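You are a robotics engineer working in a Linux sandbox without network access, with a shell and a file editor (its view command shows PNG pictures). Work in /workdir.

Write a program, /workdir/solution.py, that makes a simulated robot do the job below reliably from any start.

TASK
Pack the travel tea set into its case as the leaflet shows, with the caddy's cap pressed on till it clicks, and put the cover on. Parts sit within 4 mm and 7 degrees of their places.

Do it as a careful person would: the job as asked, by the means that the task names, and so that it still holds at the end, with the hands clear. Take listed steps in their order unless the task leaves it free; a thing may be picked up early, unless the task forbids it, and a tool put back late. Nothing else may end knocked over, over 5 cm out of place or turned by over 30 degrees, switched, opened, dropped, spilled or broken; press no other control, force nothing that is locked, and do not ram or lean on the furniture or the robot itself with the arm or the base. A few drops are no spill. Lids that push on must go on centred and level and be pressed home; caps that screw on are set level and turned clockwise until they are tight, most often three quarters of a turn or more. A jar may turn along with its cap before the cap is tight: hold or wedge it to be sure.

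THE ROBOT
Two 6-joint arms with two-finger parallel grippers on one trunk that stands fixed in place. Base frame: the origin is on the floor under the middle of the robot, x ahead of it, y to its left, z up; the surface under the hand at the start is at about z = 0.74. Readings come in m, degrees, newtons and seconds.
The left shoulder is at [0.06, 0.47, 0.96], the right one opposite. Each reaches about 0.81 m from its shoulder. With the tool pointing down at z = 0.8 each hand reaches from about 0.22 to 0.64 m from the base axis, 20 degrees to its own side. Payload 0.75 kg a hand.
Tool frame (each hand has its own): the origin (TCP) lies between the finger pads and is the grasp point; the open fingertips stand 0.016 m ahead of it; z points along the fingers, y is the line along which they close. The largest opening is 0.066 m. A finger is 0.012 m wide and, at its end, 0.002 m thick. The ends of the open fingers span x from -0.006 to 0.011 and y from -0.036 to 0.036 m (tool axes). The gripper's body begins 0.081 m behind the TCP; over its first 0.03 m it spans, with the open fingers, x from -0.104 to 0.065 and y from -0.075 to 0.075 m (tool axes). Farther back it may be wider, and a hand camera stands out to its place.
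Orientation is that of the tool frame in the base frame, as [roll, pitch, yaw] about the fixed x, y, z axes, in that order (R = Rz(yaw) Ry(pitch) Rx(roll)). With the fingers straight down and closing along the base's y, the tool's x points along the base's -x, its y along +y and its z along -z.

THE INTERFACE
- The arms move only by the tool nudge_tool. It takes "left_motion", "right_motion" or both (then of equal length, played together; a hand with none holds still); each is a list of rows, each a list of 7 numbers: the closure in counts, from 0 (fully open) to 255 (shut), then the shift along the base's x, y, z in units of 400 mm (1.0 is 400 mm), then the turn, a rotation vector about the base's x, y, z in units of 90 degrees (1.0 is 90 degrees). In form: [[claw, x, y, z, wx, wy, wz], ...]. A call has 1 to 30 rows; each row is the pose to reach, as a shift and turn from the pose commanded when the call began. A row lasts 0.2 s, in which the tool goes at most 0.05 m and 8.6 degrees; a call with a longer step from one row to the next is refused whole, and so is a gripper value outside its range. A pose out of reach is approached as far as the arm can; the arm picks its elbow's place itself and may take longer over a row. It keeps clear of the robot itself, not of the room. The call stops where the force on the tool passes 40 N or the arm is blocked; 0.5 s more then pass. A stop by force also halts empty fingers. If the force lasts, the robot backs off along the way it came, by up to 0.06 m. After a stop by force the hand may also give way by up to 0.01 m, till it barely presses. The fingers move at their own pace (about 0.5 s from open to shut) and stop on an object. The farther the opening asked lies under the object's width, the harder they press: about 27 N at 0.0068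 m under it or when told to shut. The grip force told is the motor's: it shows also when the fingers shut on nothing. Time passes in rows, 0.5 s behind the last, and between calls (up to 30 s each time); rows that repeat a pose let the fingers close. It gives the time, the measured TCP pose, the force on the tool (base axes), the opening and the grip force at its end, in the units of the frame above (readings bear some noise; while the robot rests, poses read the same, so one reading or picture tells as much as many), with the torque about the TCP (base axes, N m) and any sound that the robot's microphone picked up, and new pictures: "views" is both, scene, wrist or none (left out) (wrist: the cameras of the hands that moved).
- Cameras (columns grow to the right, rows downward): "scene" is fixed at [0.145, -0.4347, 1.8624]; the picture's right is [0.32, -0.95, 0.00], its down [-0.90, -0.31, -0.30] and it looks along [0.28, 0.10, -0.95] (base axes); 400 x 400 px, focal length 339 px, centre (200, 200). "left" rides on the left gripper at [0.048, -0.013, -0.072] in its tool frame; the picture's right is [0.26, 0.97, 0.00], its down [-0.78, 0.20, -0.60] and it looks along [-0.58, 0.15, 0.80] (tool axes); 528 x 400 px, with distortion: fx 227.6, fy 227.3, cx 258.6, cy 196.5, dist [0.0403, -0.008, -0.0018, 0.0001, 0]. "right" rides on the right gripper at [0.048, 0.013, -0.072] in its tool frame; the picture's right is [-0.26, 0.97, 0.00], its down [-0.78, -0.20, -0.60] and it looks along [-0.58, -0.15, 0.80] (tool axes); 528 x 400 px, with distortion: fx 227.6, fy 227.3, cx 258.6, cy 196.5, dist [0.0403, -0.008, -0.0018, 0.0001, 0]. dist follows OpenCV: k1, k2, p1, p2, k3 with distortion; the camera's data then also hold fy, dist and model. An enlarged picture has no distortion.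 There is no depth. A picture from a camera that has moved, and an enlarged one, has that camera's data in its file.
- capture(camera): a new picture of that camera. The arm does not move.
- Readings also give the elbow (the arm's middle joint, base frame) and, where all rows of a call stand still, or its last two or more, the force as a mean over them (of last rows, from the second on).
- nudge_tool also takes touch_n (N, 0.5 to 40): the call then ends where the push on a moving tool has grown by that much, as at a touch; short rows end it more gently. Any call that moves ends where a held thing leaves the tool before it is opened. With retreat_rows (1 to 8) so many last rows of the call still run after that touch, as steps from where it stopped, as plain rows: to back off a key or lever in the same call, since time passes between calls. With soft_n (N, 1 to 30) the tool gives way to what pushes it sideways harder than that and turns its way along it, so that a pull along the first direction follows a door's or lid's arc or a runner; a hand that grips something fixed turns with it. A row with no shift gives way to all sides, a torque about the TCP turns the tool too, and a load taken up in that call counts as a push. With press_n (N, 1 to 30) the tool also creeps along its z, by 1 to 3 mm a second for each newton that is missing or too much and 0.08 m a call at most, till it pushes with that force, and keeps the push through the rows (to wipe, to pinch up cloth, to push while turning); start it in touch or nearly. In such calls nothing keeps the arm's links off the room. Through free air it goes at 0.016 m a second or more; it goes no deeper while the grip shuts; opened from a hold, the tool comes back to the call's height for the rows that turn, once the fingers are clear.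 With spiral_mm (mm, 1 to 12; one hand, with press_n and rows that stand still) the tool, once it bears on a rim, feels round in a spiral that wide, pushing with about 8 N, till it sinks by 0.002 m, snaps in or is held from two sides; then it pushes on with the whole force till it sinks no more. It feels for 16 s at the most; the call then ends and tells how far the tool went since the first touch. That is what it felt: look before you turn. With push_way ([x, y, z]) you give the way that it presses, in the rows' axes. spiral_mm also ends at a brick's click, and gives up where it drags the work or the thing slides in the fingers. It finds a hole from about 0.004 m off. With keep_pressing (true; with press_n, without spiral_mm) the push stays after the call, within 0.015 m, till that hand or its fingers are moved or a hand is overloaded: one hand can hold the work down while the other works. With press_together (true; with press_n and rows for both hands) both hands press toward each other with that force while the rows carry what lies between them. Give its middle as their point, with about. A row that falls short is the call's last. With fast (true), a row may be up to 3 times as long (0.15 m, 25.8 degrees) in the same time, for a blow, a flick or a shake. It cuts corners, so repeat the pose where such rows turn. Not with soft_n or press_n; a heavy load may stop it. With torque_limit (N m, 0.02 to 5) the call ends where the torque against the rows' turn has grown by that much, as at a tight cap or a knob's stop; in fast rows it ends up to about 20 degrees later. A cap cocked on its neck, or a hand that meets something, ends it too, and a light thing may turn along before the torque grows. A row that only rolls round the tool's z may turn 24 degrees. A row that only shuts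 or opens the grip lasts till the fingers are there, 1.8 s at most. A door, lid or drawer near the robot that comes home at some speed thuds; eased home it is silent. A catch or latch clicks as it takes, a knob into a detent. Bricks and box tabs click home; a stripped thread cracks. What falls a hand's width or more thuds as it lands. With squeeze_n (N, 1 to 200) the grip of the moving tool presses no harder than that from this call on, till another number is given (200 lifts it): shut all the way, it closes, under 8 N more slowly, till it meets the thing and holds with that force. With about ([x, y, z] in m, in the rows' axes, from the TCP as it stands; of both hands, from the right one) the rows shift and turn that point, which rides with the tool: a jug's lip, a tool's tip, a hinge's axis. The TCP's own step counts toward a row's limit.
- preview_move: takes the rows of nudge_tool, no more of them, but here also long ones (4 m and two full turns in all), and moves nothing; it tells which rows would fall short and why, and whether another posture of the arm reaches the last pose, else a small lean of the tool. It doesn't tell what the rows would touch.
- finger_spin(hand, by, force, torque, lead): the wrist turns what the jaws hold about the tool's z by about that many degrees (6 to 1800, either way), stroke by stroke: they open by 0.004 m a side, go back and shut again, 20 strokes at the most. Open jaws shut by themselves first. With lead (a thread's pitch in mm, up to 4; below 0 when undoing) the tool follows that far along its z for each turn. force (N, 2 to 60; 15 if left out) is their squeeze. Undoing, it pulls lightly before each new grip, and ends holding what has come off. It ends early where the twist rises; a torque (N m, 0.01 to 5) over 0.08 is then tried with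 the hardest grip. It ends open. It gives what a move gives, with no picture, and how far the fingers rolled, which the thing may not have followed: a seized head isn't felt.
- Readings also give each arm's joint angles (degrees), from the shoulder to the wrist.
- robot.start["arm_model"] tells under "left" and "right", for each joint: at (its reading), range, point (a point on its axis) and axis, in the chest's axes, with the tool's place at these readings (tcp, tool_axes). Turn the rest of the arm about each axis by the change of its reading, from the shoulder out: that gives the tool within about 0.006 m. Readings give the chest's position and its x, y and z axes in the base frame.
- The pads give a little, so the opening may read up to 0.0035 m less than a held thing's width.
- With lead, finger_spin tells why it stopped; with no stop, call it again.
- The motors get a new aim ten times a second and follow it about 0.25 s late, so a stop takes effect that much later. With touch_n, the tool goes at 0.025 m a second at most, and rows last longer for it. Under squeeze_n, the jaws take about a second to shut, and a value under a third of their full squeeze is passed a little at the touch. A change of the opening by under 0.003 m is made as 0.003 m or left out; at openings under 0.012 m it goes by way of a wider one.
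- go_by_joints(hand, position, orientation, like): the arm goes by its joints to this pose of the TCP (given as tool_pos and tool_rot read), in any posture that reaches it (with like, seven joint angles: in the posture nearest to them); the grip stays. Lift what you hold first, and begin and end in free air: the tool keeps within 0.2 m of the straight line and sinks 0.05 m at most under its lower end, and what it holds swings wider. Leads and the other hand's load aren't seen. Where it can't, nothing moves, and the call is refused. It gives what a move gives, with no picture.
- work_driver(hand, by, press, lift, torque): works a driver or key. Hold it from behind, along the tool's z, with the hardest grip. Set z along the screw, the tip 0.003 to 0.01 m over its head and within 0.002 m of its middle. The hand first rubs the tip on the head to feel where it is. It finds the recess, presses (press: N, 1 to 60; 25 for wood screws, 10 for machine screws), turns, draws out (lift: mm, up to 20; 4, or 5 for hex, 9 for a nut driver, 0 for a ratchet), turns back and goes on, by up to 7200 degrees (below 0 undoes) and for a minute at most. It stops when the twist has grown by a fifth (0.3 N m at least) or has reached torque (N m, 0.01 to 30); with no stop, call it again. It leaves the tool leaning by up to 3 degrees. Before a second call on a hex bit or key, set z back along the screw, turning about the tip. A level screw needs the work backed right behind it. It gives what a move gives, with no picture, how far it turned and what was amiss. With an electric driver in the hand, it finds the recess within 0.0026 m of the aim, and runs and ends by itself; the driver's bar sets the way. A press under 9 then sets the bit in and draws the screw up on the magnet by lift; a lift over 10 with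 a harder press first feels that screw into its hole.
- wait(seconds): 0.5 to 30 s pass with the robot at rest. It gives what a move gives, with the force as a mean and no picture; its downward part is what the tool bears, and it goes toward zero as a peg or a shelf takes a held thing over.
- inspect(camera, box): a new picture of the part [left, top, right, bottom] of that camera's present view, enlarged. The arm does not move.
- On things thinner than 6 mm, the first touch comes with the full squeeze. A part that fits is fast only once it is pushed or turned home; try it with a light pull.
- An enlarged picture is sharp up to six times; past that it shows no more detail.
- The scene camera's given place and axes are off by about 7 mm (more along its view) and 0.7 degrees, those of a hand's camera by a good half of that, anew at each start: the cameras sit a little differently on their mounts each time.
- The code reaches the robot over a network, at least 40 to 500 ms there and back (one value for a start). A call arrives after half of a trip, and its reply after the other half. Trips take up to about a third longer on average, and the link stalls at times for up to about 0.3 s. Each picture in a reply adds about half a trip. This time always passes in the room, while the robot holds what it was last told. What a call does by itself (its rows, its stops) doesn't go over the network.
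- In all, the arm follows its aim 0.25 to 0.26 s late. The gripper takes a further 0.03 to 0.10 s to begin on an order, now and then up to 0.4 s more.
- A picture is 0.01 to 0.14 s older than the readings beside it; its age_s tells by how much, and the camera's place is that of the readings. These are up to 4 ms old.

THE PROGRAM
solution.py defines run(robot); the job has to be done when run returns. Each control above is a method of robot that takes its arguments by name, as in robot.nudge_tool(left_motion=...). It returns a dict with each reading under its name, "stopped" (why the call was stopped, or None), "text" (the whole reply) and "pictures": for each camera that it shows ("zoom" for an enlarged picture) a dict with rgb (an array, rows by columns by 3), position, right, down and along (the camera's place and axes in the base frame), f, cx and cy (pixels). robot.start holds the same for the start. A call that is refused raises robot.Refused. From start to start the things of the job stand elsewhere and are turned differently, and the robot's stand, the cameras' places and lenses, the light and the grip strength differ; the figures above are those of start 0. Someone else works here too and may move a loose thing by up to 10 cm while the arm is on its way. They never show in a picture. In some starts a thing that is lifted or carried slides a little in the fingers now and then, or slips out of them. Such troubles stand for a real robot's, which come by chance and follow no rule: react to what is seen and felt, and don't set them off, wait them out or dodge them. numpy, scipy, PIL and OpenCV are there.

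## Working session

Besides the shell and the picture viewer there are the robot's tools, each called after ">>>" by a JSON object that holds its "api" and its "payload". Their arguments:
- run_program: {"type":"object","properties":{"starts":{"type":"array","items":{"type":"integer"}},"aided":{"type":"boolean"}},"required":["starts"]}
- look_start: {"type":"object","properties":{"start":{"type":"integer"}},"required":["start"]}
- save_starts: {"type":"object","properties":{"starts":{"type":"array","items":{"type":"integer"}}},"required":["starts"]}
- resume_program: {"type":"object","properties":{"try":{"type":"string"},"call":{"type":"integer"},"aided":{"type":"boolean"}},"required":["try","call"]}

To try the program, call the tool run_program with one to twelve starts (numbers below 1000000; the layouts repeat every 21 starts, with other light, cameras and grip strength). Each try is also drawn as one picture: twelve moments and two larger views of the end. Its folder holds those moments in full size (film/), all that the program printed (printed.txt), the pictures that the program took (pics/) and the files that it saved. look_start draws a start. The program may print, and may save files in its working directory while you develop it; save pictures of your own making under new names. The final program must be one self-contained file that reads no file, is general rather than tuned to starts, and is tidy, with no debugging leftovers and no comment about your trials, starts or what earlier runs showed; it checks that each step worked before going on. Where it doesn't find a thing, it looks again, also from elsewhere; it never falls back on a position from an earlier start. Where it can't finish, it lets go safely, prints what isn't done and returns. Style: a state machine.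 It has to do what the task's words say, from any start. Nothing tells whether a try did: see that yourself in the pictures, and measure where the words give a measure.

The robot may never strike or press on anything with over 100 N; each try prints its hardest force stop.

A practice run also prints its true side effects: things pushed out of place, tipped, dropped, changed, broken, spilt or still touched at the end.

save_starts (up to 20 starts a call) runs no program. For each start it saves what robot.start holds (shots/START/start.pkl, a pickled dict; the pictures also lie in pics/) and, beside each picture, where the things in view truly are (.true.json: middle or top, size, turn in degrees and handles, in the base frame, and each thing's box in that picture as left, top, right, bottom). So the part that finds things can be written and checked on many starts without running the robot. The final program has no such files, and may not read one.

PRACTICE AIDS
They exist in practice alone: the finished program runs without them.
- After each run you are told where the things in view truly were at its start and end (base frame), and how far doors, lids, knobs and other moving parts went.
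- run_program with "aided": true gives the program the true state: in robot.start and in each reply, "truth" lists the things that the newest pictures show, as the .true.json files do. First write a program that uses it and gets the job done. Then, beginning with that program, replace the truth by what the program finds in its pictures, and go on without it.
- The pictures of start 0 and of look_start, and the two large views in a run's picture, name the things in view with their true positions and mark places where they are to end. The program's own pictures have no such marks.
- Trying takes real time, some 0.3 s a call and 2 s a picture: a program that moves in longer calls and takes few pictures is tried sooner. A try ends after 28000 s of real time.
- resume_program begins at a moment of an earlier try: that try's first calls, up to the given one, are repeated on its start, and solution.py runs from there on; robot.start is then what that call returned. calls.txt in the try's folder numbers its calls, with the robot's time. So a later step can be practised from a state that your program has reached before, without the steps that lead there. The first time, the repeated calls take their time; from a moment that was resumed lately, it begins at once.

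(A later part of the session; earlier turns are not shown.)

View /workdir/out/m1.png

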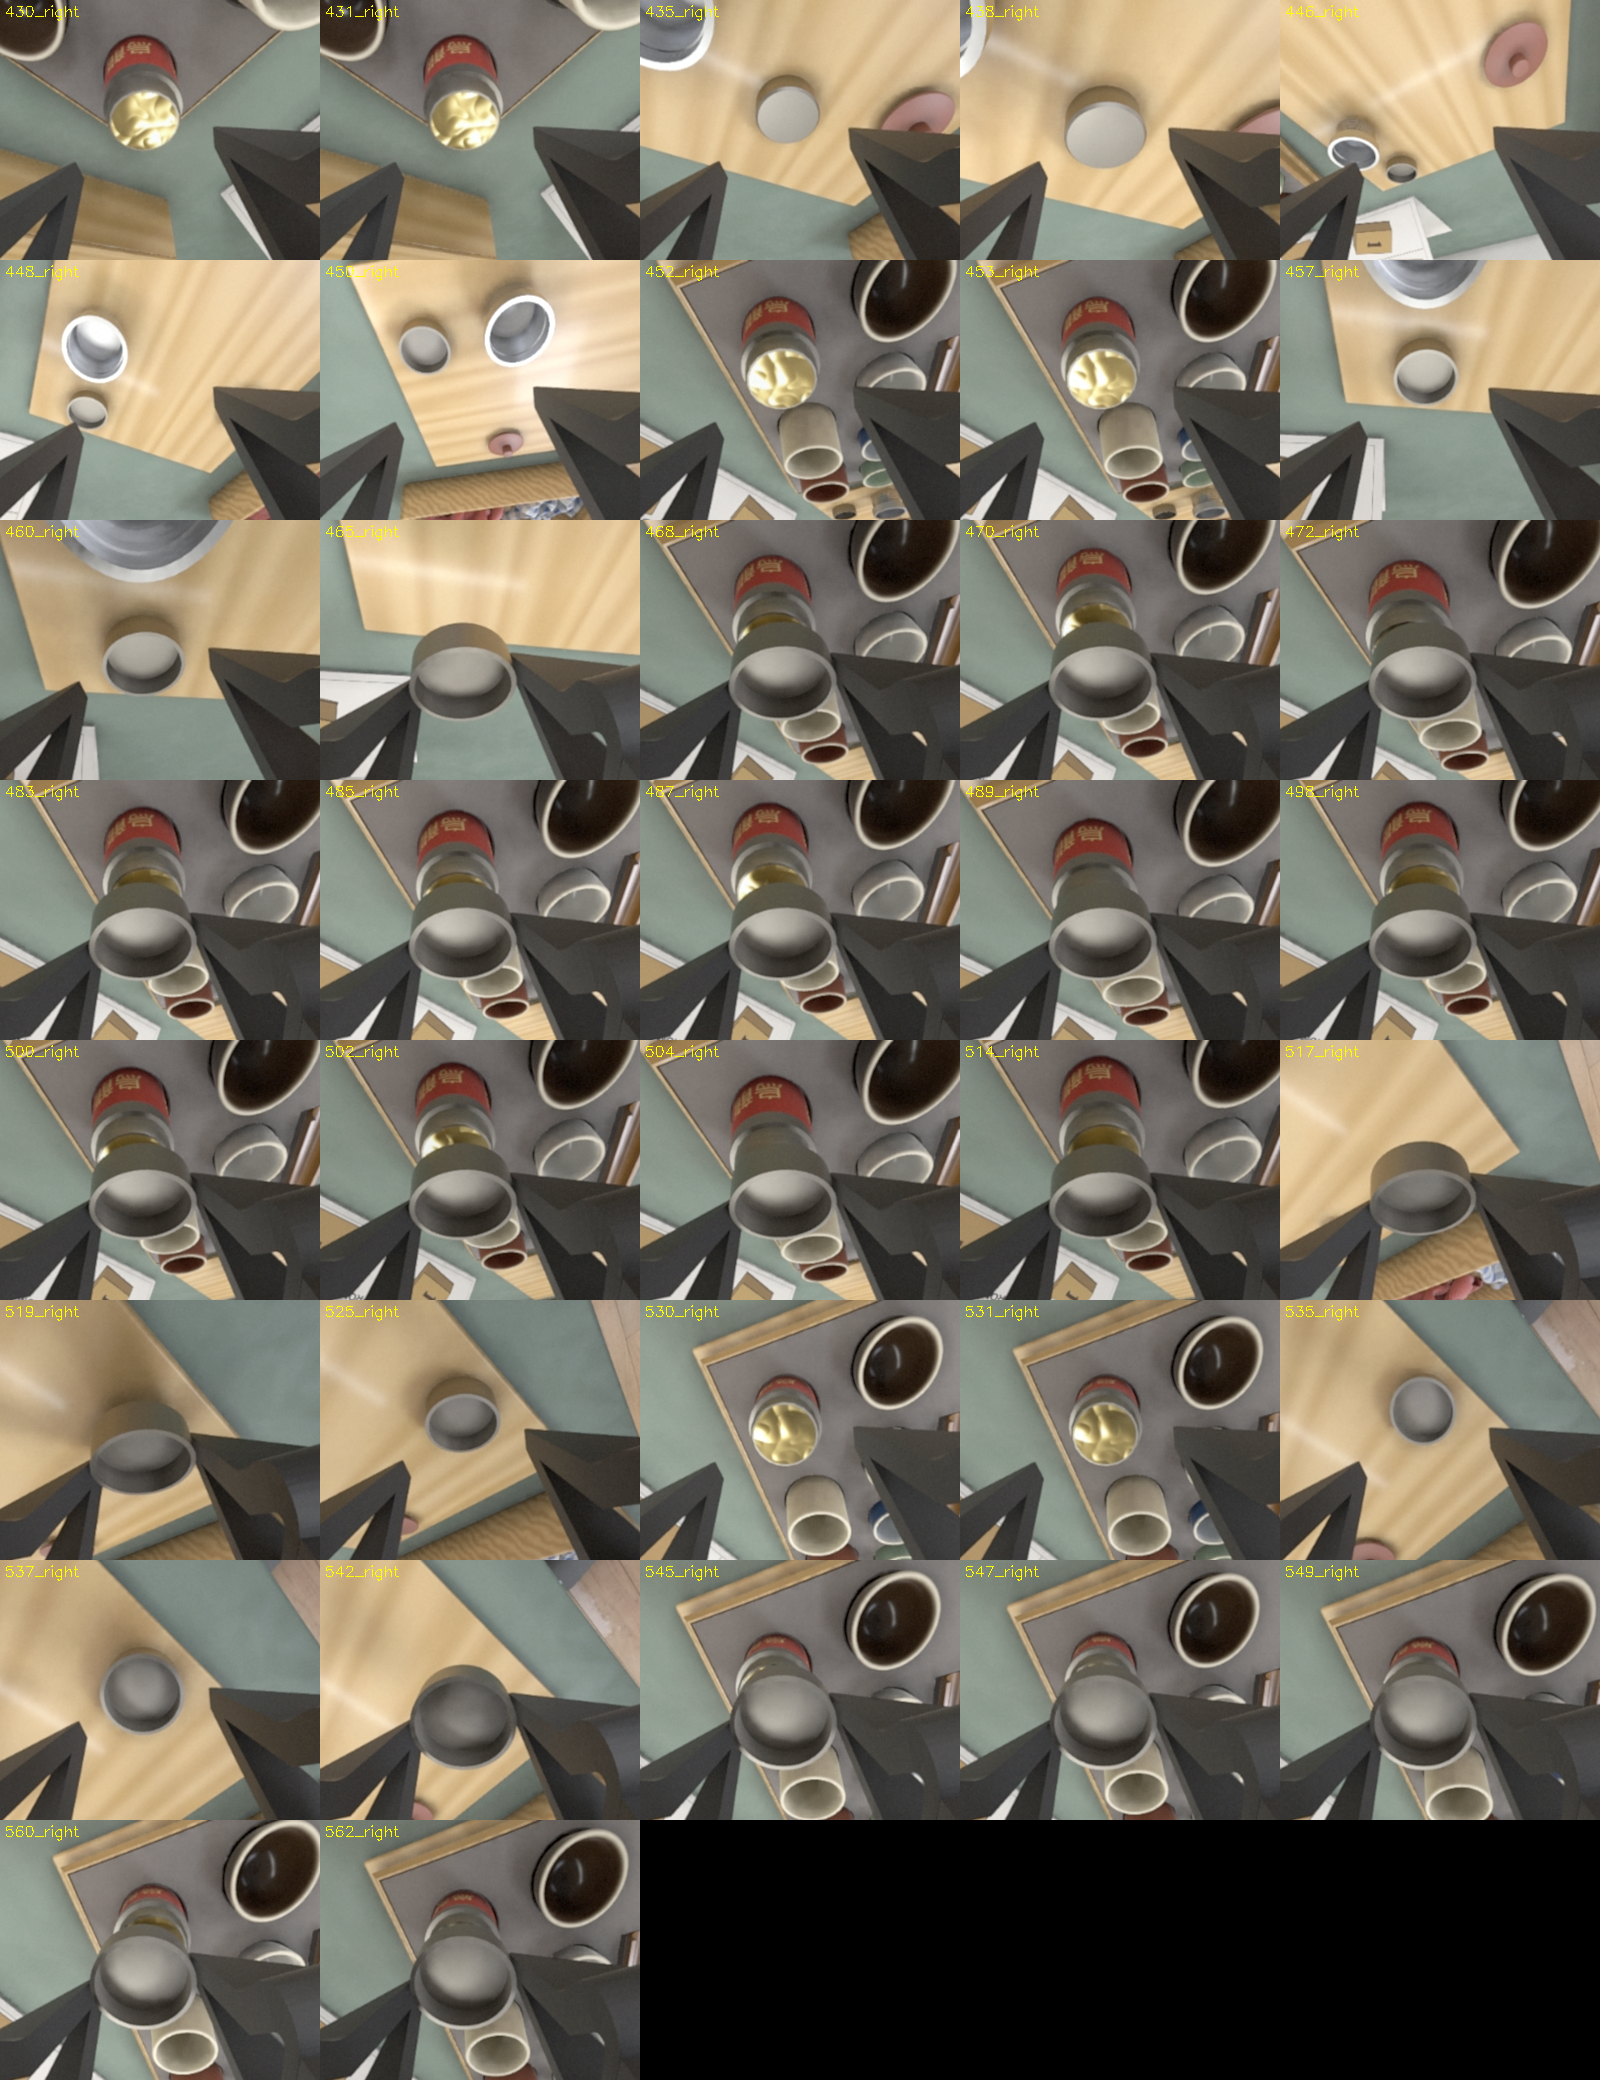

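```bash
cd /workdir; cat exp/devrun.py; cat src/f_find.py
```

```text
# ======== development harness
import pickle, time, traceback, copy, os
np.set_printoptions(suppress=True, precision=1, linewidth=200)
DEV = dict(blocked=6, stops=2, calls=1000, cpu=500, wall=2400, until=None, quiet=False)
DEV.update(DEVCFG)
class Abort(Exception): pass
NAMES = {'fitted tea case':'case','clay brewing pot':'pot','sharing pitcher':'pitcher','sealed travel caddy':'caddy','steel infuser':'infuser','clay pot lid':'lid','bamboo tea scoop':'scoop','bamboo case cover':'cover','travel caddy cap':'cap','tea ware board':'board'}
class Logged:
    def __init__(s, robot):
        s.robot, s.start, s.Refused, s.log, s.tag, s.truth, s.stops, s.t0, s.c0 = robot, robot.start, robot.Refused, [], "", [], 0, time.time(), time.process_time()
        s.log.append(dict(name="start", tag="", args={}, out=dict(robot.start)))
    def __getattr__(s, name):
        def call(**k):
            o = getattr(s.robot, name)(**k); d = dict(o)
            d["pictures"] = {c: {a: b for a, b in p.items() if a != "rgb"} for c, p in (o.get("pictures") or {}).items()}
            s.log.append(dict(name=name, tag=s.tag, args=k, out=d))
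            if name == "capture": s.truth = o.get("truth") or []
            s.stops += bool(o.get("stopped") and "left the" not in o["stopped"])
            for line in o["text"].splitlines():
                if not line.startswith(("left_", "right_", "left joints", "right joints", "clock", "chest", "head", "taken", "truth", "stops so")): print("   TEXT", len(s.log) - 1, line[:130])
            if s.stops > DEV["stops"] or len(s.log) > DEV["calls"] or time.process_time() - s.c0 > DEV["cpu"] or time.time() - s.t0 > DEV["wall"]: raise Abort()
            return o
        return call
def snapshot(job):
    rs = [(a.robot, a.reply) for a in job.arms]
    for a in job.arms: a.robot, a.reply = None, {k: v for k, v in a.reply.items() if k not in ("pictures", "truth")}
    import io
    class P(pickle.Pickler):
        def persistent_id(s, o):
            if isinstance(o, Shape): return "shape:" + next((n for n, v in SHAPES.items() if v is o), "case")
            if isinstance(o, type) and o.__module__ == Job.__module__: return "class:" + o.__name__
            if isinstance(o, Shot): return "shot:"
        def reducer_override(s, o):
            if type(o).__module__ == Job.__module__ and not isinstance(o, type): return object.__new__, (type(o),), o.__dict__
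            return NotImplemented
    f = io.BytesIO(); P(f).dump(job)
    for a, (r, y) in zip(job.arms, rs): a.robot, a.reply = r, y
    return f.getvalue()
def terr(robot, name, T):
    c = apply(T, SHAPES[name].middle)
    ts = [t for t in robot.truth if NAMES.get(t["name"]) == name or ("cup" in name and t["name"] == "tasting cup")]
    if not ts: return "-"
    t = min(ts, key=lambda t: norm(np.array(t["centre"]) - c))
    return "%s tilt %.0f/%s" % ((c - t["centre"]) / MM, lean(T) / DEG, t["tilt"]) + ("" if SHAPES[name].round else " yaw %.1f" % ((heading(T) / DEG - t["yaw"] + 90) % 180 - 90))
def run(robot):
    import contextlib
    with open("trace.txt", "w", buffering=1) as f, contextlib.redirect_stdout(f): run_(robot)
    lines = open("trace.txt").read().splitlines()
    print("\n".join(l[:250] for l in lines[-2:]))
def run_(robot):
    robot = Logged(robot); job = Job(robot); snaps = {}
    out = []
    look0 = Job.look
    def look(s, focus=None, *a, **k):
        snaps["look", len(robot.log)] = (focus, snapshot(s))
        r = look0(s, focus, *a, **k); B = s.scene.bodies; F = r[1]
        print("   look %d: %d seen%s" % (len(robot.log) - 1, len(F), " LOST %s" % s.scene.lost if s.scene.lost else ""),
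              "| %s %s %s" % (focus, "%.2f" % F[focus].support if focus in F else "UNSEEN", terr(robot, focus, B[focus].T)) if focus else "",
              "| held %.2f %s grip %s" % (F[s.name].support if s.name in F else -1, terr(robot, s.name, s.arm.tool @ inv(s.grip)), log6(inv(s.leg.grip) @ s.grip) / [MM, MM, MM, DEG, DEG, DEG]) if s.grip is not None else "")
        return r
    Job.look = look
    straight0, init0 = Arm.straight, Blocked.__init__
    def straight(s, T, *a, **k):
        straight0(s, T, *a, **k); s.miss = (s.tool - T)[:3, 3] / MM
        if robot.tag in ("set_down", "press", "insert"): print("      %d miss" % (len(robot.log) - 1), s.miss, "f", np.array(s.reply[s.hand + "_contact_force"]), "gap %.1f" % (job.gap() / MM) if job.grip is not None else "")
    Arm.straight = straight
    def init(s, *a): print("   BLOCKED", len(robot.log) - 1, str(a)[:80], [f.name for f in traceback.extract_stack()[-6:-1]]); init0(s, *a)
    Blocked.__init__ = init
    rng = np.random.default_rng(int(abs(robot.start["left_tool_pos"][0] + 3 * robot.start["right_tool_pos"][2] + robot.start["pictures"]["left"]["f"]) * 1e5) + DEV.get("seed", 0))
    if DEV.get("steps"): STEPS[:] = DEV["steps"]
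    todo = {n: rng.choice(DEV.get("modes", ["lift", "lift", "way", "goal", "seat"])) for n in DEV.get("drop", ())}
    carry0 = Job.carry
    def carry(s):
        mode = todo.get(s.name)
        if mode is None or (mode == "seat" and not s.parent): return carry0(s)
        del todo[s.name]
        s.lift(); s.look()
        if mode != "lift":
            A, B = s.arm.tool, raised(s.aim(0.0), s.cloud())
            s.travel(between(A, B, 10)[rng.integers(2, 9) if mode == "way" else 9])
        for _ in range(30):
            a, tilt = rng.uniform(0, 2 * np.pi), rng.uniform(*DEV.get("tilt", (5, 50))) * DEG * (0.15 if s.name == "cover" else 1)
            c = apply(s.arm.tool @ inv(s.grip), s.body.shape.middle)
            T = raised(pose(None, c) @ exp6(np.r_[0, 0, 0, tilt * np.cos(a), tilt * np.sin(a), 0]) @ pose(None, -c) @ s.arm.tool, s.cloud())
            if strain(s.arm, T) < 8 and clearance(T[None], s.cloud(), s.scene.others(s.name))[0] > 0.005: s.arm.straight(T); break
        else: tilt = 0
        s.arm.grip(OPEN); robot.wait(seconds=1.5); robot.capture(camera="scene")
        ts = [t for t in robot.truth if NAMES.get(t["name"]) == s.name]
        print("   DROP %d %s %s let go at %s tilt %.0f ->" % (len(robot.log) - 1, s.name, mode, np.round(apply(s.arm.tool @ inv(s.grip), s.body.shape.middle), 3).tolist(), tilt / DEG), [(t["centre"], t["tilt"]) for t in ts])
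        raise Blocked("injected")
    Job.carry = carry
    state = job.survey
    try:
        while state:
            robot.tag = state.__name__; snaps["state", len(robot.log) - 1, state.__name__] = snapshot(job)
            a = job.arm
            if state.__name__ == "approach":
                g = job.leg; print("== %s %s cost %.1f tilt %.0f/%.0f %s" % (job.name, g.arm.hand, g.cost, 180 - lean(g.take) / DEG, 180 - lean(g.leave) / DEG, "seat" if g.goal is None else np.round(g.goal[:3, 3], 3).tolist()),
                                   "t=%.0f cpu=%.0f wall=%.0f" % (max(a.reply["clock"] for a in job.arms), time.process_time() - robot.c0, time.time() - robot.t0))
            elif state.__name__ not in ("select", "grasp", "check"):
                print("%d %s %s" % (len(robot.log) - 1, state.__name__, job.name), "w=%.1f f=%s" % (a.width / MM, np.array(a.reply[a.hand + "_contact_force"])))
            if DEV["until"] in job.done or job.tries["blocked"] > DEV["blocked"]: break
            state = job.step(state)
    except Exception:
        print(traceback.format_exc()[-900:])
    Job.look, Arm.straight, Blocked.__init__, Job.carry = look0, straight0, init0, carry0
    pickle.dump((robot.log, snaps), open("log.pkl", "wb"))
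    print("END calls=%d t=%.0f cpu=%.0f wall=%.0f" % (len(robot.log), max(a.reply["clock"] for a in job.arms), time.process_time() - robot.c0, time.time() - robot.t0), "left:", [n for n in SEATS if n not in job.done], {k: v for k, v in job.tries.items() if k not in SEATS and k != "survey" and v or v > 2})
# ---------------------------------------------------------------- finding and tracking things

TABLE = 0.74
# Ranges of x and y in which things are looked for first.
WORKTOP = ((0.24, 0.76), (-0.45, 0.46))
AREAS = {"case": ((0.3, 0.7), (-0.5, 0.2)), "board": ((0.35, 0.65), (-0.15, 0.42)),
         "cover": ((0.3, 0.7), (-0.85, -0.25)), "basket": ((0.46, 0.66), (0.15, 0.75)),
         "leaflet": ((0.68, 0.9), (-0.5, 0.1))}
SHAPES = {"case": CASE, "board": BOARD, "cover": COVER, "basket": BASKET, "leaflet": LEAFLET, **PARTS}
ROLLS = (0, -20, 20, -42, 42)  # how the scoop may lie
STANDING, ASKEW = spread(15, 0.15, 15, rise=0.3), spread(15, 15)


def yaws(step, span=(0, 360)):
    """Rotations about the vertical, every so many degrees."""
    return turn(2, np.arange(*span, step) * DEG)


def lattice(area, step, z, rotations=np.eye(3)[None]):
    """Poses on a grid over ranges of x and y, with each of some rotations."""
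    places = np.stack(np.meshgrid(*(np.arange(*span, step) for span in area), [z]), -1).reshape(-1, 1, 3)
    return pose(rotations, places).reshape(-1, 4, 4)


def around(point, reach):
    """Ranges of x and y round a point."""
    return [(point[k] - reach, point[k] + reach) for k in (0, 1)]


def search_area(name, misses):
    """Where to look for a thing: farther to the sides each time that it has been missed."""
    x, (right, left) = AREAS.get(name, WORKTOP)
    return x, (right - 0.2 * misses, left + 0.2 * misses)


def peaks(shots, patches, poses, count, apart, others=()):
    """The poses that agree best with the shots' colours and lie well apart, each nudged to its best."""
    score, result = likeness(shots, patches, poses), []
    step = spread(0.12 * apart / MM, 0.0, 4.0, 0.0)
    while len(result) < count and score.max(initial=0) > 0.1:
        T = poses[score.argmax()]
        score[norm(poses[:, :2, 3] - T[:2, 3], axis=1) < apart] = 0
        trials = pose(None, T[:3, 3]) @ exp6(Fit.DRAWS[::8] * step) @ pose(T[:3, :3])
        fine = likeness(shots, patches, trials, others)
        result.append((fine.max(), trials[fine.argmax()]))
    return sorted(result, key=lambda entry: -entry[0])


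def viewers(shots, shape, T, count):
    """Up to so many of the shots that show a shape best."""
    points = apply(T, shape.points[::max(1, len(shape.points) // 40)])
    merit = [shot.shows(points).mean() / norm(shot.camera[:3, 3] - points.mean(0)) for shot in shots]
    return [shots[i] for i in np.argsort(merit)[::-1][:count] if merit[i] > 0.3]


def toppled(shape, R):
    """How a part rests when tipped over by a rotation: its pose over the origin, and its patches."""
    rest = pose(R, np.r_[-(R @ shape.middle)[:2], -(shape.points @ R[2]).min()])
    ring = circle(1.0, 0.0, 20)[:, :3] / MM
    reach = (apply(rest, shape.points) @ ring.T).max(0)[:, None] + 8 * MM
    if shape.round:
        patches = [(points, normals, (paints[0] + " lit",)) for points, normals, paints in shape.patches[-2::-1]]
    else:
        patches = [(points, normals @ R, paints) for points, normals, paints in shape.patches[:-1]]
    return rest, patches + shape.sole + [(apply(inv(rest), reach * ring), unit(ring + 0.3 * UP) @ R, GROUND)]


def end_for_end(shape, T):
    """Where a round thing lies on its side, the poses in which it lies there the other way round."""
    lying = shape.round and abs(lean(T) - 90 * DEG) < 22 * DEG
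    return [T @ pose(turn(0, np.pi), (shape.height + by * MM) * UP) for by in (0, -10, 10) if lying]


def lowest(shape, T):
    """The height of a shape's lowest point."""
    return apply(T, shape.points)[:, 2].min()


def foot(shape, T):
    """The height of the highest point of a shape's foot."""
    return T[2, 3] + norm(T[2, :2] * shape.corners[-1, :2])


def pinched(name, grip):
    """A grip (the tool's pose in a thing's frame) once the fingers have centred and squared the thing."""
    T = inv(grip)
    if not SHAPES[name].round:
        T = pose(turn(2, np.arctan(T[0, 1] / T[1, 1]))) @ T
    return inv(shifted(T, [0.0, -apply(T, apply(grip, TIP * MM * UP) * [1, 0, 1])[1], 0.0]))


def in_hand(shot, name, grip, others, floor):
    """A fit of a held thing, and whether it has slid from a grip: it can only do so between the pads,
    and no lower than a floor."""
    shape, start = SHAPES[name], shot.tool @ inv(grip)
    pads = shot.tool @ pose(None, (PAD_X * MM, 0.0, 0.012))
    firm = Fit([shot], shape, start, np.r_[1.2 * MM, 0.4 * MM, 1.2 * MM, 1.2 * DEG, 1.5 * DEG, 0.5 * DEG], others, pads)
    best, loose = firm, np.r_[3 * MM, 0.5 * MM, 3 * MM, 3 * DEG, 5 * DEG, 0.5 * DEG]
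    for angle, slide in itertools.product((0, -10, 10, -22, 22), (0, 6, 12, 19, 26)):
        if best.support < 0.85 or not (slide or angle):
            slid = pads @ pose(turn(1, angle * DEG), -slide * MM * pads[2, :3] * [1, 0, 1]) @ inv(pads) @ start
            fit = Fit([shot], shape, slid, loose, others, pads)
            held = shape.gap(apply(inv(fit.T) @ pads, 5 * MM * UP)) < 2 * MM
            if fit.merit > best.merit and held and lowest(shape, fit.T) > floor - 6 * MM:
                best = fit
    return (best, True) if best.merit > firm.merit + 0.06 and best.support > 0.7 else (firm, False)


class Scene:
    """The bodies in the room, kept up to date from every picture. packed holds the places of the things
    in the case, lost names what has to be looked for, and strays what did not fit in the last shot."""

    def __init__(self, arms):
        self.map, self.shapes, self.bodies, self.packed = Map(arms), dict(SHAPES), {}, {}
        self.lost, self.strays = set(), set()

    def others(self, *names):
        """The bodies whose places are known, but for those named. With the case goes what is in it."""
        gone = self.lost.union(names)
        gone.update(self.packed if "case" in gone else ())
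        return [body for name, body in self.bodies.items() if name not in gone]

    def seat(self, name):
        """The pose in which a thing belongs. What nests in the pot has play, and uses it to keep over the pocket."""
        parent, place, _ = SEATS[name]
        T = levelled(self.bodies[parent].T) @ pose(None, np.array(place) * MM)
        return shifted(T, capped((self.seat("pot") - T)[:3, 3] * [1, 1, 0], 1.3 * MM)) if name in NESTED else T

    def awaited(self, name):
        """Whether a thing has a seat that is ready for it."""
        return name in SEATS and SEATS[name][0] in ("case", *self.packed) and "case" in self.bodies

    def seated(self, name, tries):
        """Whether a thing is down in its seat. It cannot sit too deep, however it may look.
        What has play has to sit near the middle, above all in the first tries; the cover centres itself."""
        body, off = self.bodies[name], inv(self.seat(name)) @ self.bodies[name].T
        miss = body.middle - self.seat("pot" if name in NESTED else name)[:3, 3]
        limit = min(2.4 + 0.2 * tries, 3.8) if name in NESTED else 3.8 if name in PARTS else 9
        return norm(miss[:2]) < limit * MM and foot(body.shape, off) < 3.8 * MM and lean(off) < 6 * DEG

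    def pack(self, name):
        """From now on a thing rides with the case, upright and within the play of its seat."""
        body, seat = self.bodies[name], self.seat(name)
        miss = (apply(body.T, body.shape.height * UP) - seat[:3, 3]) * [1, 1, 0]
        T = pose(levelled(body.T)[:3, :3], seat[:3, 3] + capped(miss, (2.4 if name in NESTED else 1.4) * MM))
        self.packed[name] = inv(levelled(self.bodies["case"].T)) @ T
        self.shapes["case"] = self.bodies["case"].shape = filled(self.packed)
        self.carry_along()

    def level(self, points):
        """The height of the table, the board or the case at some places."""
        level = np.full(points.shape[:-1], TABLE)
        for body in self.others(*PARTS, "cover", "basket", "leaflet"):
            level[body.gap(points * [1, 1, 0] + (TABLE + 4 * MM) * UP) < 0] = TABLE + body.shape.height
        return level

    def flat(self, name, T):
        """The pose in which a thing would stand upright at a pose's place."""
        place = apply(T, SHAPES[name].middle)
        place[2] = self.level(place) if name in PARTS else TABLE
        if self.awaited(name) and norm(place[:2] - self.seat(name)[:2, 3]) < 5 * MM:
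            place[2] = self.seat(name)[2, 3]
        return pose(levelled(T)[:3, :3] if SHAPES[name].round else turn(2, heading(T)), place)

    def put(self, name, T, sigma=ASKEW):
        """Take a body to be at a pose, whatever was known of it."""
        body = self.bodies.setdefault(name, Body(name, self.shapes[name], T))
        body.T = T
        self.map.assume(body, sigma)
        self.lost.discard(name)

    def enter(self, name, T):
        """Put a body flat on the ground if it nearly is so, and else as it is."""
        flat = self.flat(name, T)
        if lean(T) < 6 * DEG and abs(flat[2, 3] - T[2, 3]) < 3.5 * MM:
            self.put(name, flat, STANDING)
        else:
            self.put(name, T)
        self.carry_along()

    def carry_along(self):
        """Keep what is packed in its place in the case."""
        for name, place in self.packed.items():
            self.put(name, self.bodies["case"].T @ place, spread(1.0, 0.3, 5, rise=0.5))

    def sightings(self, shots, sigma, names):
        """Fit the named bodies in each shot, near where they are taken to be."""
        result = []
        for name in names:
            body = self.bodies[name]
            for shot in viewers(shots, body.shape, body.T, 6 if name in PARTS else len(shots)):
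                fit = Fit([shot], body.shape, body.T, sigma, self.others(name))
                if fit.support > 0.55 and fit.count > 30:
                    result.append(sighting(shot, body, fit))
        return result

    def find_cameras(self, shots):
        """Find how each camera sits on its hand, from the fingers' edges."""
        found = []
        for shot in shots:
            fit = max((Fit([shot], shot.fingers, shot.camera @ inv(mount), spread(6, 0.45))
                       for mount in (shot.arm.mount, shot.arm.given_mount)), key=lambda fit: fit.support)
            if fit.support > 0.75:
                fit.information *= 0.2
                found.append(sighting(shot, None, fit))
                self.map.solve(found)
        self.map.solve(found, keep=True)
        for shot in shots:
            shot.mask_fingers()

    def find_landmark(self, shots, name, area, twin):
        """Find the case or the board while the arms' readings are still some degrees off.
        Its twin is the turn after which it looks much the same."""
        shape, options = SHAPES[name], []
        for _, found in peaks(shots, shape.patches, lattice(area, 0.025, TABLE, yaws(12)), 1, 0.08):
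            for T in (found, found @ pose(turn(2, twin))):
                fits = []
                near = lattice(around(T[:3, 3], 0.045), 0.013, TABLE, T[:3, :3] @ yaws(6, (-12, 13)))
                for shot in viewers(shots, shape, T, 8):
                    for _, start in peaks([shot], shape.patches, near, 1, 0.05):
                        rough = Fit([shot], shape, start, spread(8, 3.5, rise=15))
                        fit = Fit([shot], shape, rough.T, spread(4, 2, rise=8))
                        if fit.support > 0.6 and fit.count > 60:
                            fits.append((shot, fit))
                options.append((sum(fit.count * (fit.support - 0.5) for _, fit in fits), T, fits))
        _, T, fits = max(options, key=lambda option: option[0], default=(0, None, []))
        if fits:
            self.enter(name, T)
        return [sighting(shot, self.bodies[name], fit) for shot, fit in fits]

    def judge(self, shots, name, T):
        """A thing's pose near a guess, with a score from its edges and colours.
        It is taken to stand flat unless a tilted pose fits clearly better."""
        shape, others = self.shapes[name], self.others(name)
        shots, tipped = viewers(shots, shape, T, 5), shape.round and lean(T) > 35 * DEG
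        patches = toppled(shape, T[:3, :3])[1] if tipped else shape.patches

        def rated(start, sigma, trust, patches=patches):
            fit = Fit(shots, shape, start, sigma, others)
            sound = fit.support > 0.5 and lowest(shape, fit.T) > TABLE - 7 * MM
            merit = trust * fit.support * sound * likeness(shots, patches, fit.T[None], others)[0]
            return merit, fit.support, fit.T

        if not shape.outlines and not len(shape.edges):
            return likeness(shots, patches, T[None], others)[0], T
        flat, standing = self.flat(name, T), spread(15 if name == "basket" else 5, 0.3, 6, rise=0.7)
        options = [rated(T, spread(6, 9), 0.87) if tipped else rated(flat, standing, 1.0)]
        if name == "scoop" and options[0][1] < 0.85:
            for roll in (*ROLLS, 180):
                rest, rolled = toppled(shape, turn(0, roll * DEG))
                options.append(rated(flat @ rest, spread(3, 3, 5, rise=2), 0.9 - abs(roll) / 1500, rolled))
        elif shape.round and (tipped or options[0][1] < 0.8):
            middle = pose(None, shape.middle)
            for draws in Fit.DRAWS.reshape(-1, 4, 6).swapaxes(0, 1):
                trials = T @ middle @ exp6(draws * spread(4, 12, 4)) @ inv(middle)
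                options.append(rated(trials[likeness(shots, patches, trials).argmax()], spread(2.5, 6), 0.87))
            options.append(rated(max(options, key=lambda option: option[0])[2], spread(1.5, 4), 0.87))
        elif name == "cover" and options[0][1] < 0.75:
            for start in [T] + [flat @ toppled(shape, R @ turn(0, 12 * DEG) @ R.T)[0] for R in yaws(45)]:
                propped = rated(Fit(shots, shape, start, spread(15, 6), others).T, spread(5, 2), 0.87)
                options += [propped] * (propped[1] > 0.72)
        return max(options, key=lambda option: option[0])[::2]

    def candidates(self, shots, name, area, tilt):
        """Likely poses of a thing within an area, standing or tipped over, each with its score."""
        shape, result = self.shapes[name], []
        rest, patches = toppled(shape, turn(0, tilt)) if tilt else (np.eye(4), shape.patches)
        if name in PARTS:
            rotations = yaws(360) if shape.round and tilt in (0, np.pi) else yaws(20 if shape.round else 12)
            poses, apart = lattice(area, 0.01 if tilt else 0.007, TABLE + 4 * MM, rotations), 0.03
            if name in self.bodies:
                poses[:, 2, 3] = np.maximum(self.level(poses[:, :3, 3]), poses[:, 2, 3])
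            for body in self.others(name, "board"):
                poses = poses[body.gap(poses[:, :3, 3] + 10 * MM * UP) > (20 if body.name == "leaflet" else 6) * MM]
        else:
            poses, apart = lattice(area, 0.02, TABLE, yaws(10)), 0.06
        for score, T in peaks(shots, patches, poses @ rest, 8 if tilt else 4, apart, self.others(name)):
            if score > max([0.25] + [entry[0] for entry in result]):
                result += [(*self.judge(shots, name, guess), name) for guess in [T] + end_for_end(shape, T)[:1]]
        return result

    def find(self, shots, names, area):
        """Look for things where they were or belong, and then all over an area, standing and lying."""
        names, found = list(names), []
        self.lost.update(names)
        for name in filter(self.bodies.get, names):
            last = self.bodies[name].T
            guesses = [last] + ([pose(levelled(last)[:3, :3], self.seat(name)[:3, 3])] if self.awaited(name) else [])
            found += [(*self.judge(shots, name, T), name) for T in guesses]
        for tilts, needed in (((), 0.6), ((0,), 0.42), ((55,), 0.42), ((90, 180), 0.3)):
            found += [entry for name in names for tilt in tilts if not tilt or SHAPES[name].round and len(shots) > 1
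                      for entry in self.candidates(shots, name, area, tilt * DEG)]
            for score, T, name in sorted(found, key=lambda entry: -entry[0]):
                middle, rivals = apply(T, SHAPES[name].middle), self.others("board", "case", *self.packed)
                if name in names and score > needed and all(body.gap(middle) > 4 * MM for body in rivals):
                    self.enter(name, T)
                    names.remove(name)

    def survey(self, shots, misses):
        """Calibrate the arms on the case and the board, and find everything else."""
        self.find_cameras(shots)
        self.map.solve([entry for name, twin in (("case", np.pi), ("board", np.pi / 2))
                        for entry in self.find_landmark(shots, name, search_area(name, misses), twin)])
        if "case" not in self.bodies:
            return
        for sigma in (spread(6, 1.5), spread(3, 1.0)):
            self.map.solve(self.sightings(shots, sigma, list(self.bodies)))
        for name in ("cover", "basket", "leaflet"):
            self.find(shots, [name], search_area(name, misses))
        self.find(shots, PARTS, WORKTOP)
        for sigma, keep in ((spread(2.5, 1.5), False), (spread(1.5, 1.0), True)):
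            self.map.solve(self.sightings(shots, sigma, [body.name for body in self.others("basket", "leaflet")]), keep)

    def track(self, shot, body, loose):
        """A body's fit in a shot. A loose part may have been nudged or tilted, and the scoop may lie rolled."""
        shape, others, flat = body.shape, self.others(body.name), self.flat(body.name, body.T)
        firm = Fit([shot], shape, body.T, spread(2.0, 0.8), others, shot.tool)
        starts, standing = [], spread(2.5, 0.5, 2.5, rise=1.2)
        if loose:
            starts += [(flat, standing)] + [(T, spread(4, 4)) for T in [body.T] + end_for_end(shape, body.T)]
        if loose and body.name == "scoop":
            starts += [(flat @ pose(None, (0, aside * MM, 0)), standing) for aside in (-3, 3)]
            starts += [(flat @ toppled(shape, turn(0, roll * DEG))[0], spread(4, 4)) for roll in ROLLS[1:]]
        best = max([firm] + [Fit([shot], shape, T, sigma, others) for T, sigma in starts],
                   key=lambda fit: fit.merit - 0.03 * (lean(fit.T) > 6.5 * DEG) + 0.02 * (fit is firm))
        if best.support > 0.7 and norm(best.T[:3, 2] - body.T[:3, 2]) > 6.5 * DEG:
            self.enter(body.name, best.T)
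        return best

    def shown(self, shot, name, T):
        """How well a thing's own colours show at a pose."""
        shape = self.shapes[name]
        patches = toppled(shape, T[:3, :3])[1] if shape.round and lean(T) > 35 * DEG else shape.patches
        return likeness([shot], patches[:-1], T[None], self.others(name))[0]

    def observe(self, shot, held, focus):
        """Bring the map and the arm's calibration up to date with a shot, and return the fits made.
        The body in focus may have been nudged; any other that plainly is not where it should be is lost."""
        seen, fits, self.strays = [], {}, set()
        for body in self.others("basket", "leaflet", held, *(set(self.packed) - {focus})):
            if norm(body.middle - shot.camera[:3, 3]) < 0.3 + body.shape.size:
                fit = self.track(shot, body, body.name == focus and focus in PARTS and focus not in self.packed)
                if fit.count <= 30:
                    continue
                entry, error = sighting(shot, body, fit), log6(inv(fit.T) @ body.T)
                moved = error @ inv(inv(entry[3]) + np.diag(spread(1.5, 2.0) ** 2)) @ error > 9
                doubtful = fit.support < 0.8 and body.name in PARTS
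                if fit.support < 0.5 or (doubtful and self.shown(shot, body.name, fit.T) < 0.17):
                    self.strays.add(body.name)
                elif fit.support > 0.58 + 3 / fit.count and (body.name == focus or not moved or fit.merit > 0.72):
                    seen.append(entry)
                    fits[body.name] = fit
                    if moved or body.name == focus:
                        self.map.loosen(body, spread(5, 0.0, 3, rise=0.0) if moved else spread(1.0, 0.0, 0.4, rise=0.0))
        self.map.solve(seen, keep=True)
        shot.arm.play = shot.play
        if focus in self.packed and focus in fits:
            self.pack(focus)
        self.carry_along()
        for name in self.strays.difference(("case", "board"), self.packed):
            if self.shown(shot, name, self.bodies[name].T) < 0.2:
                self.lost.add(name)
        return fits
```

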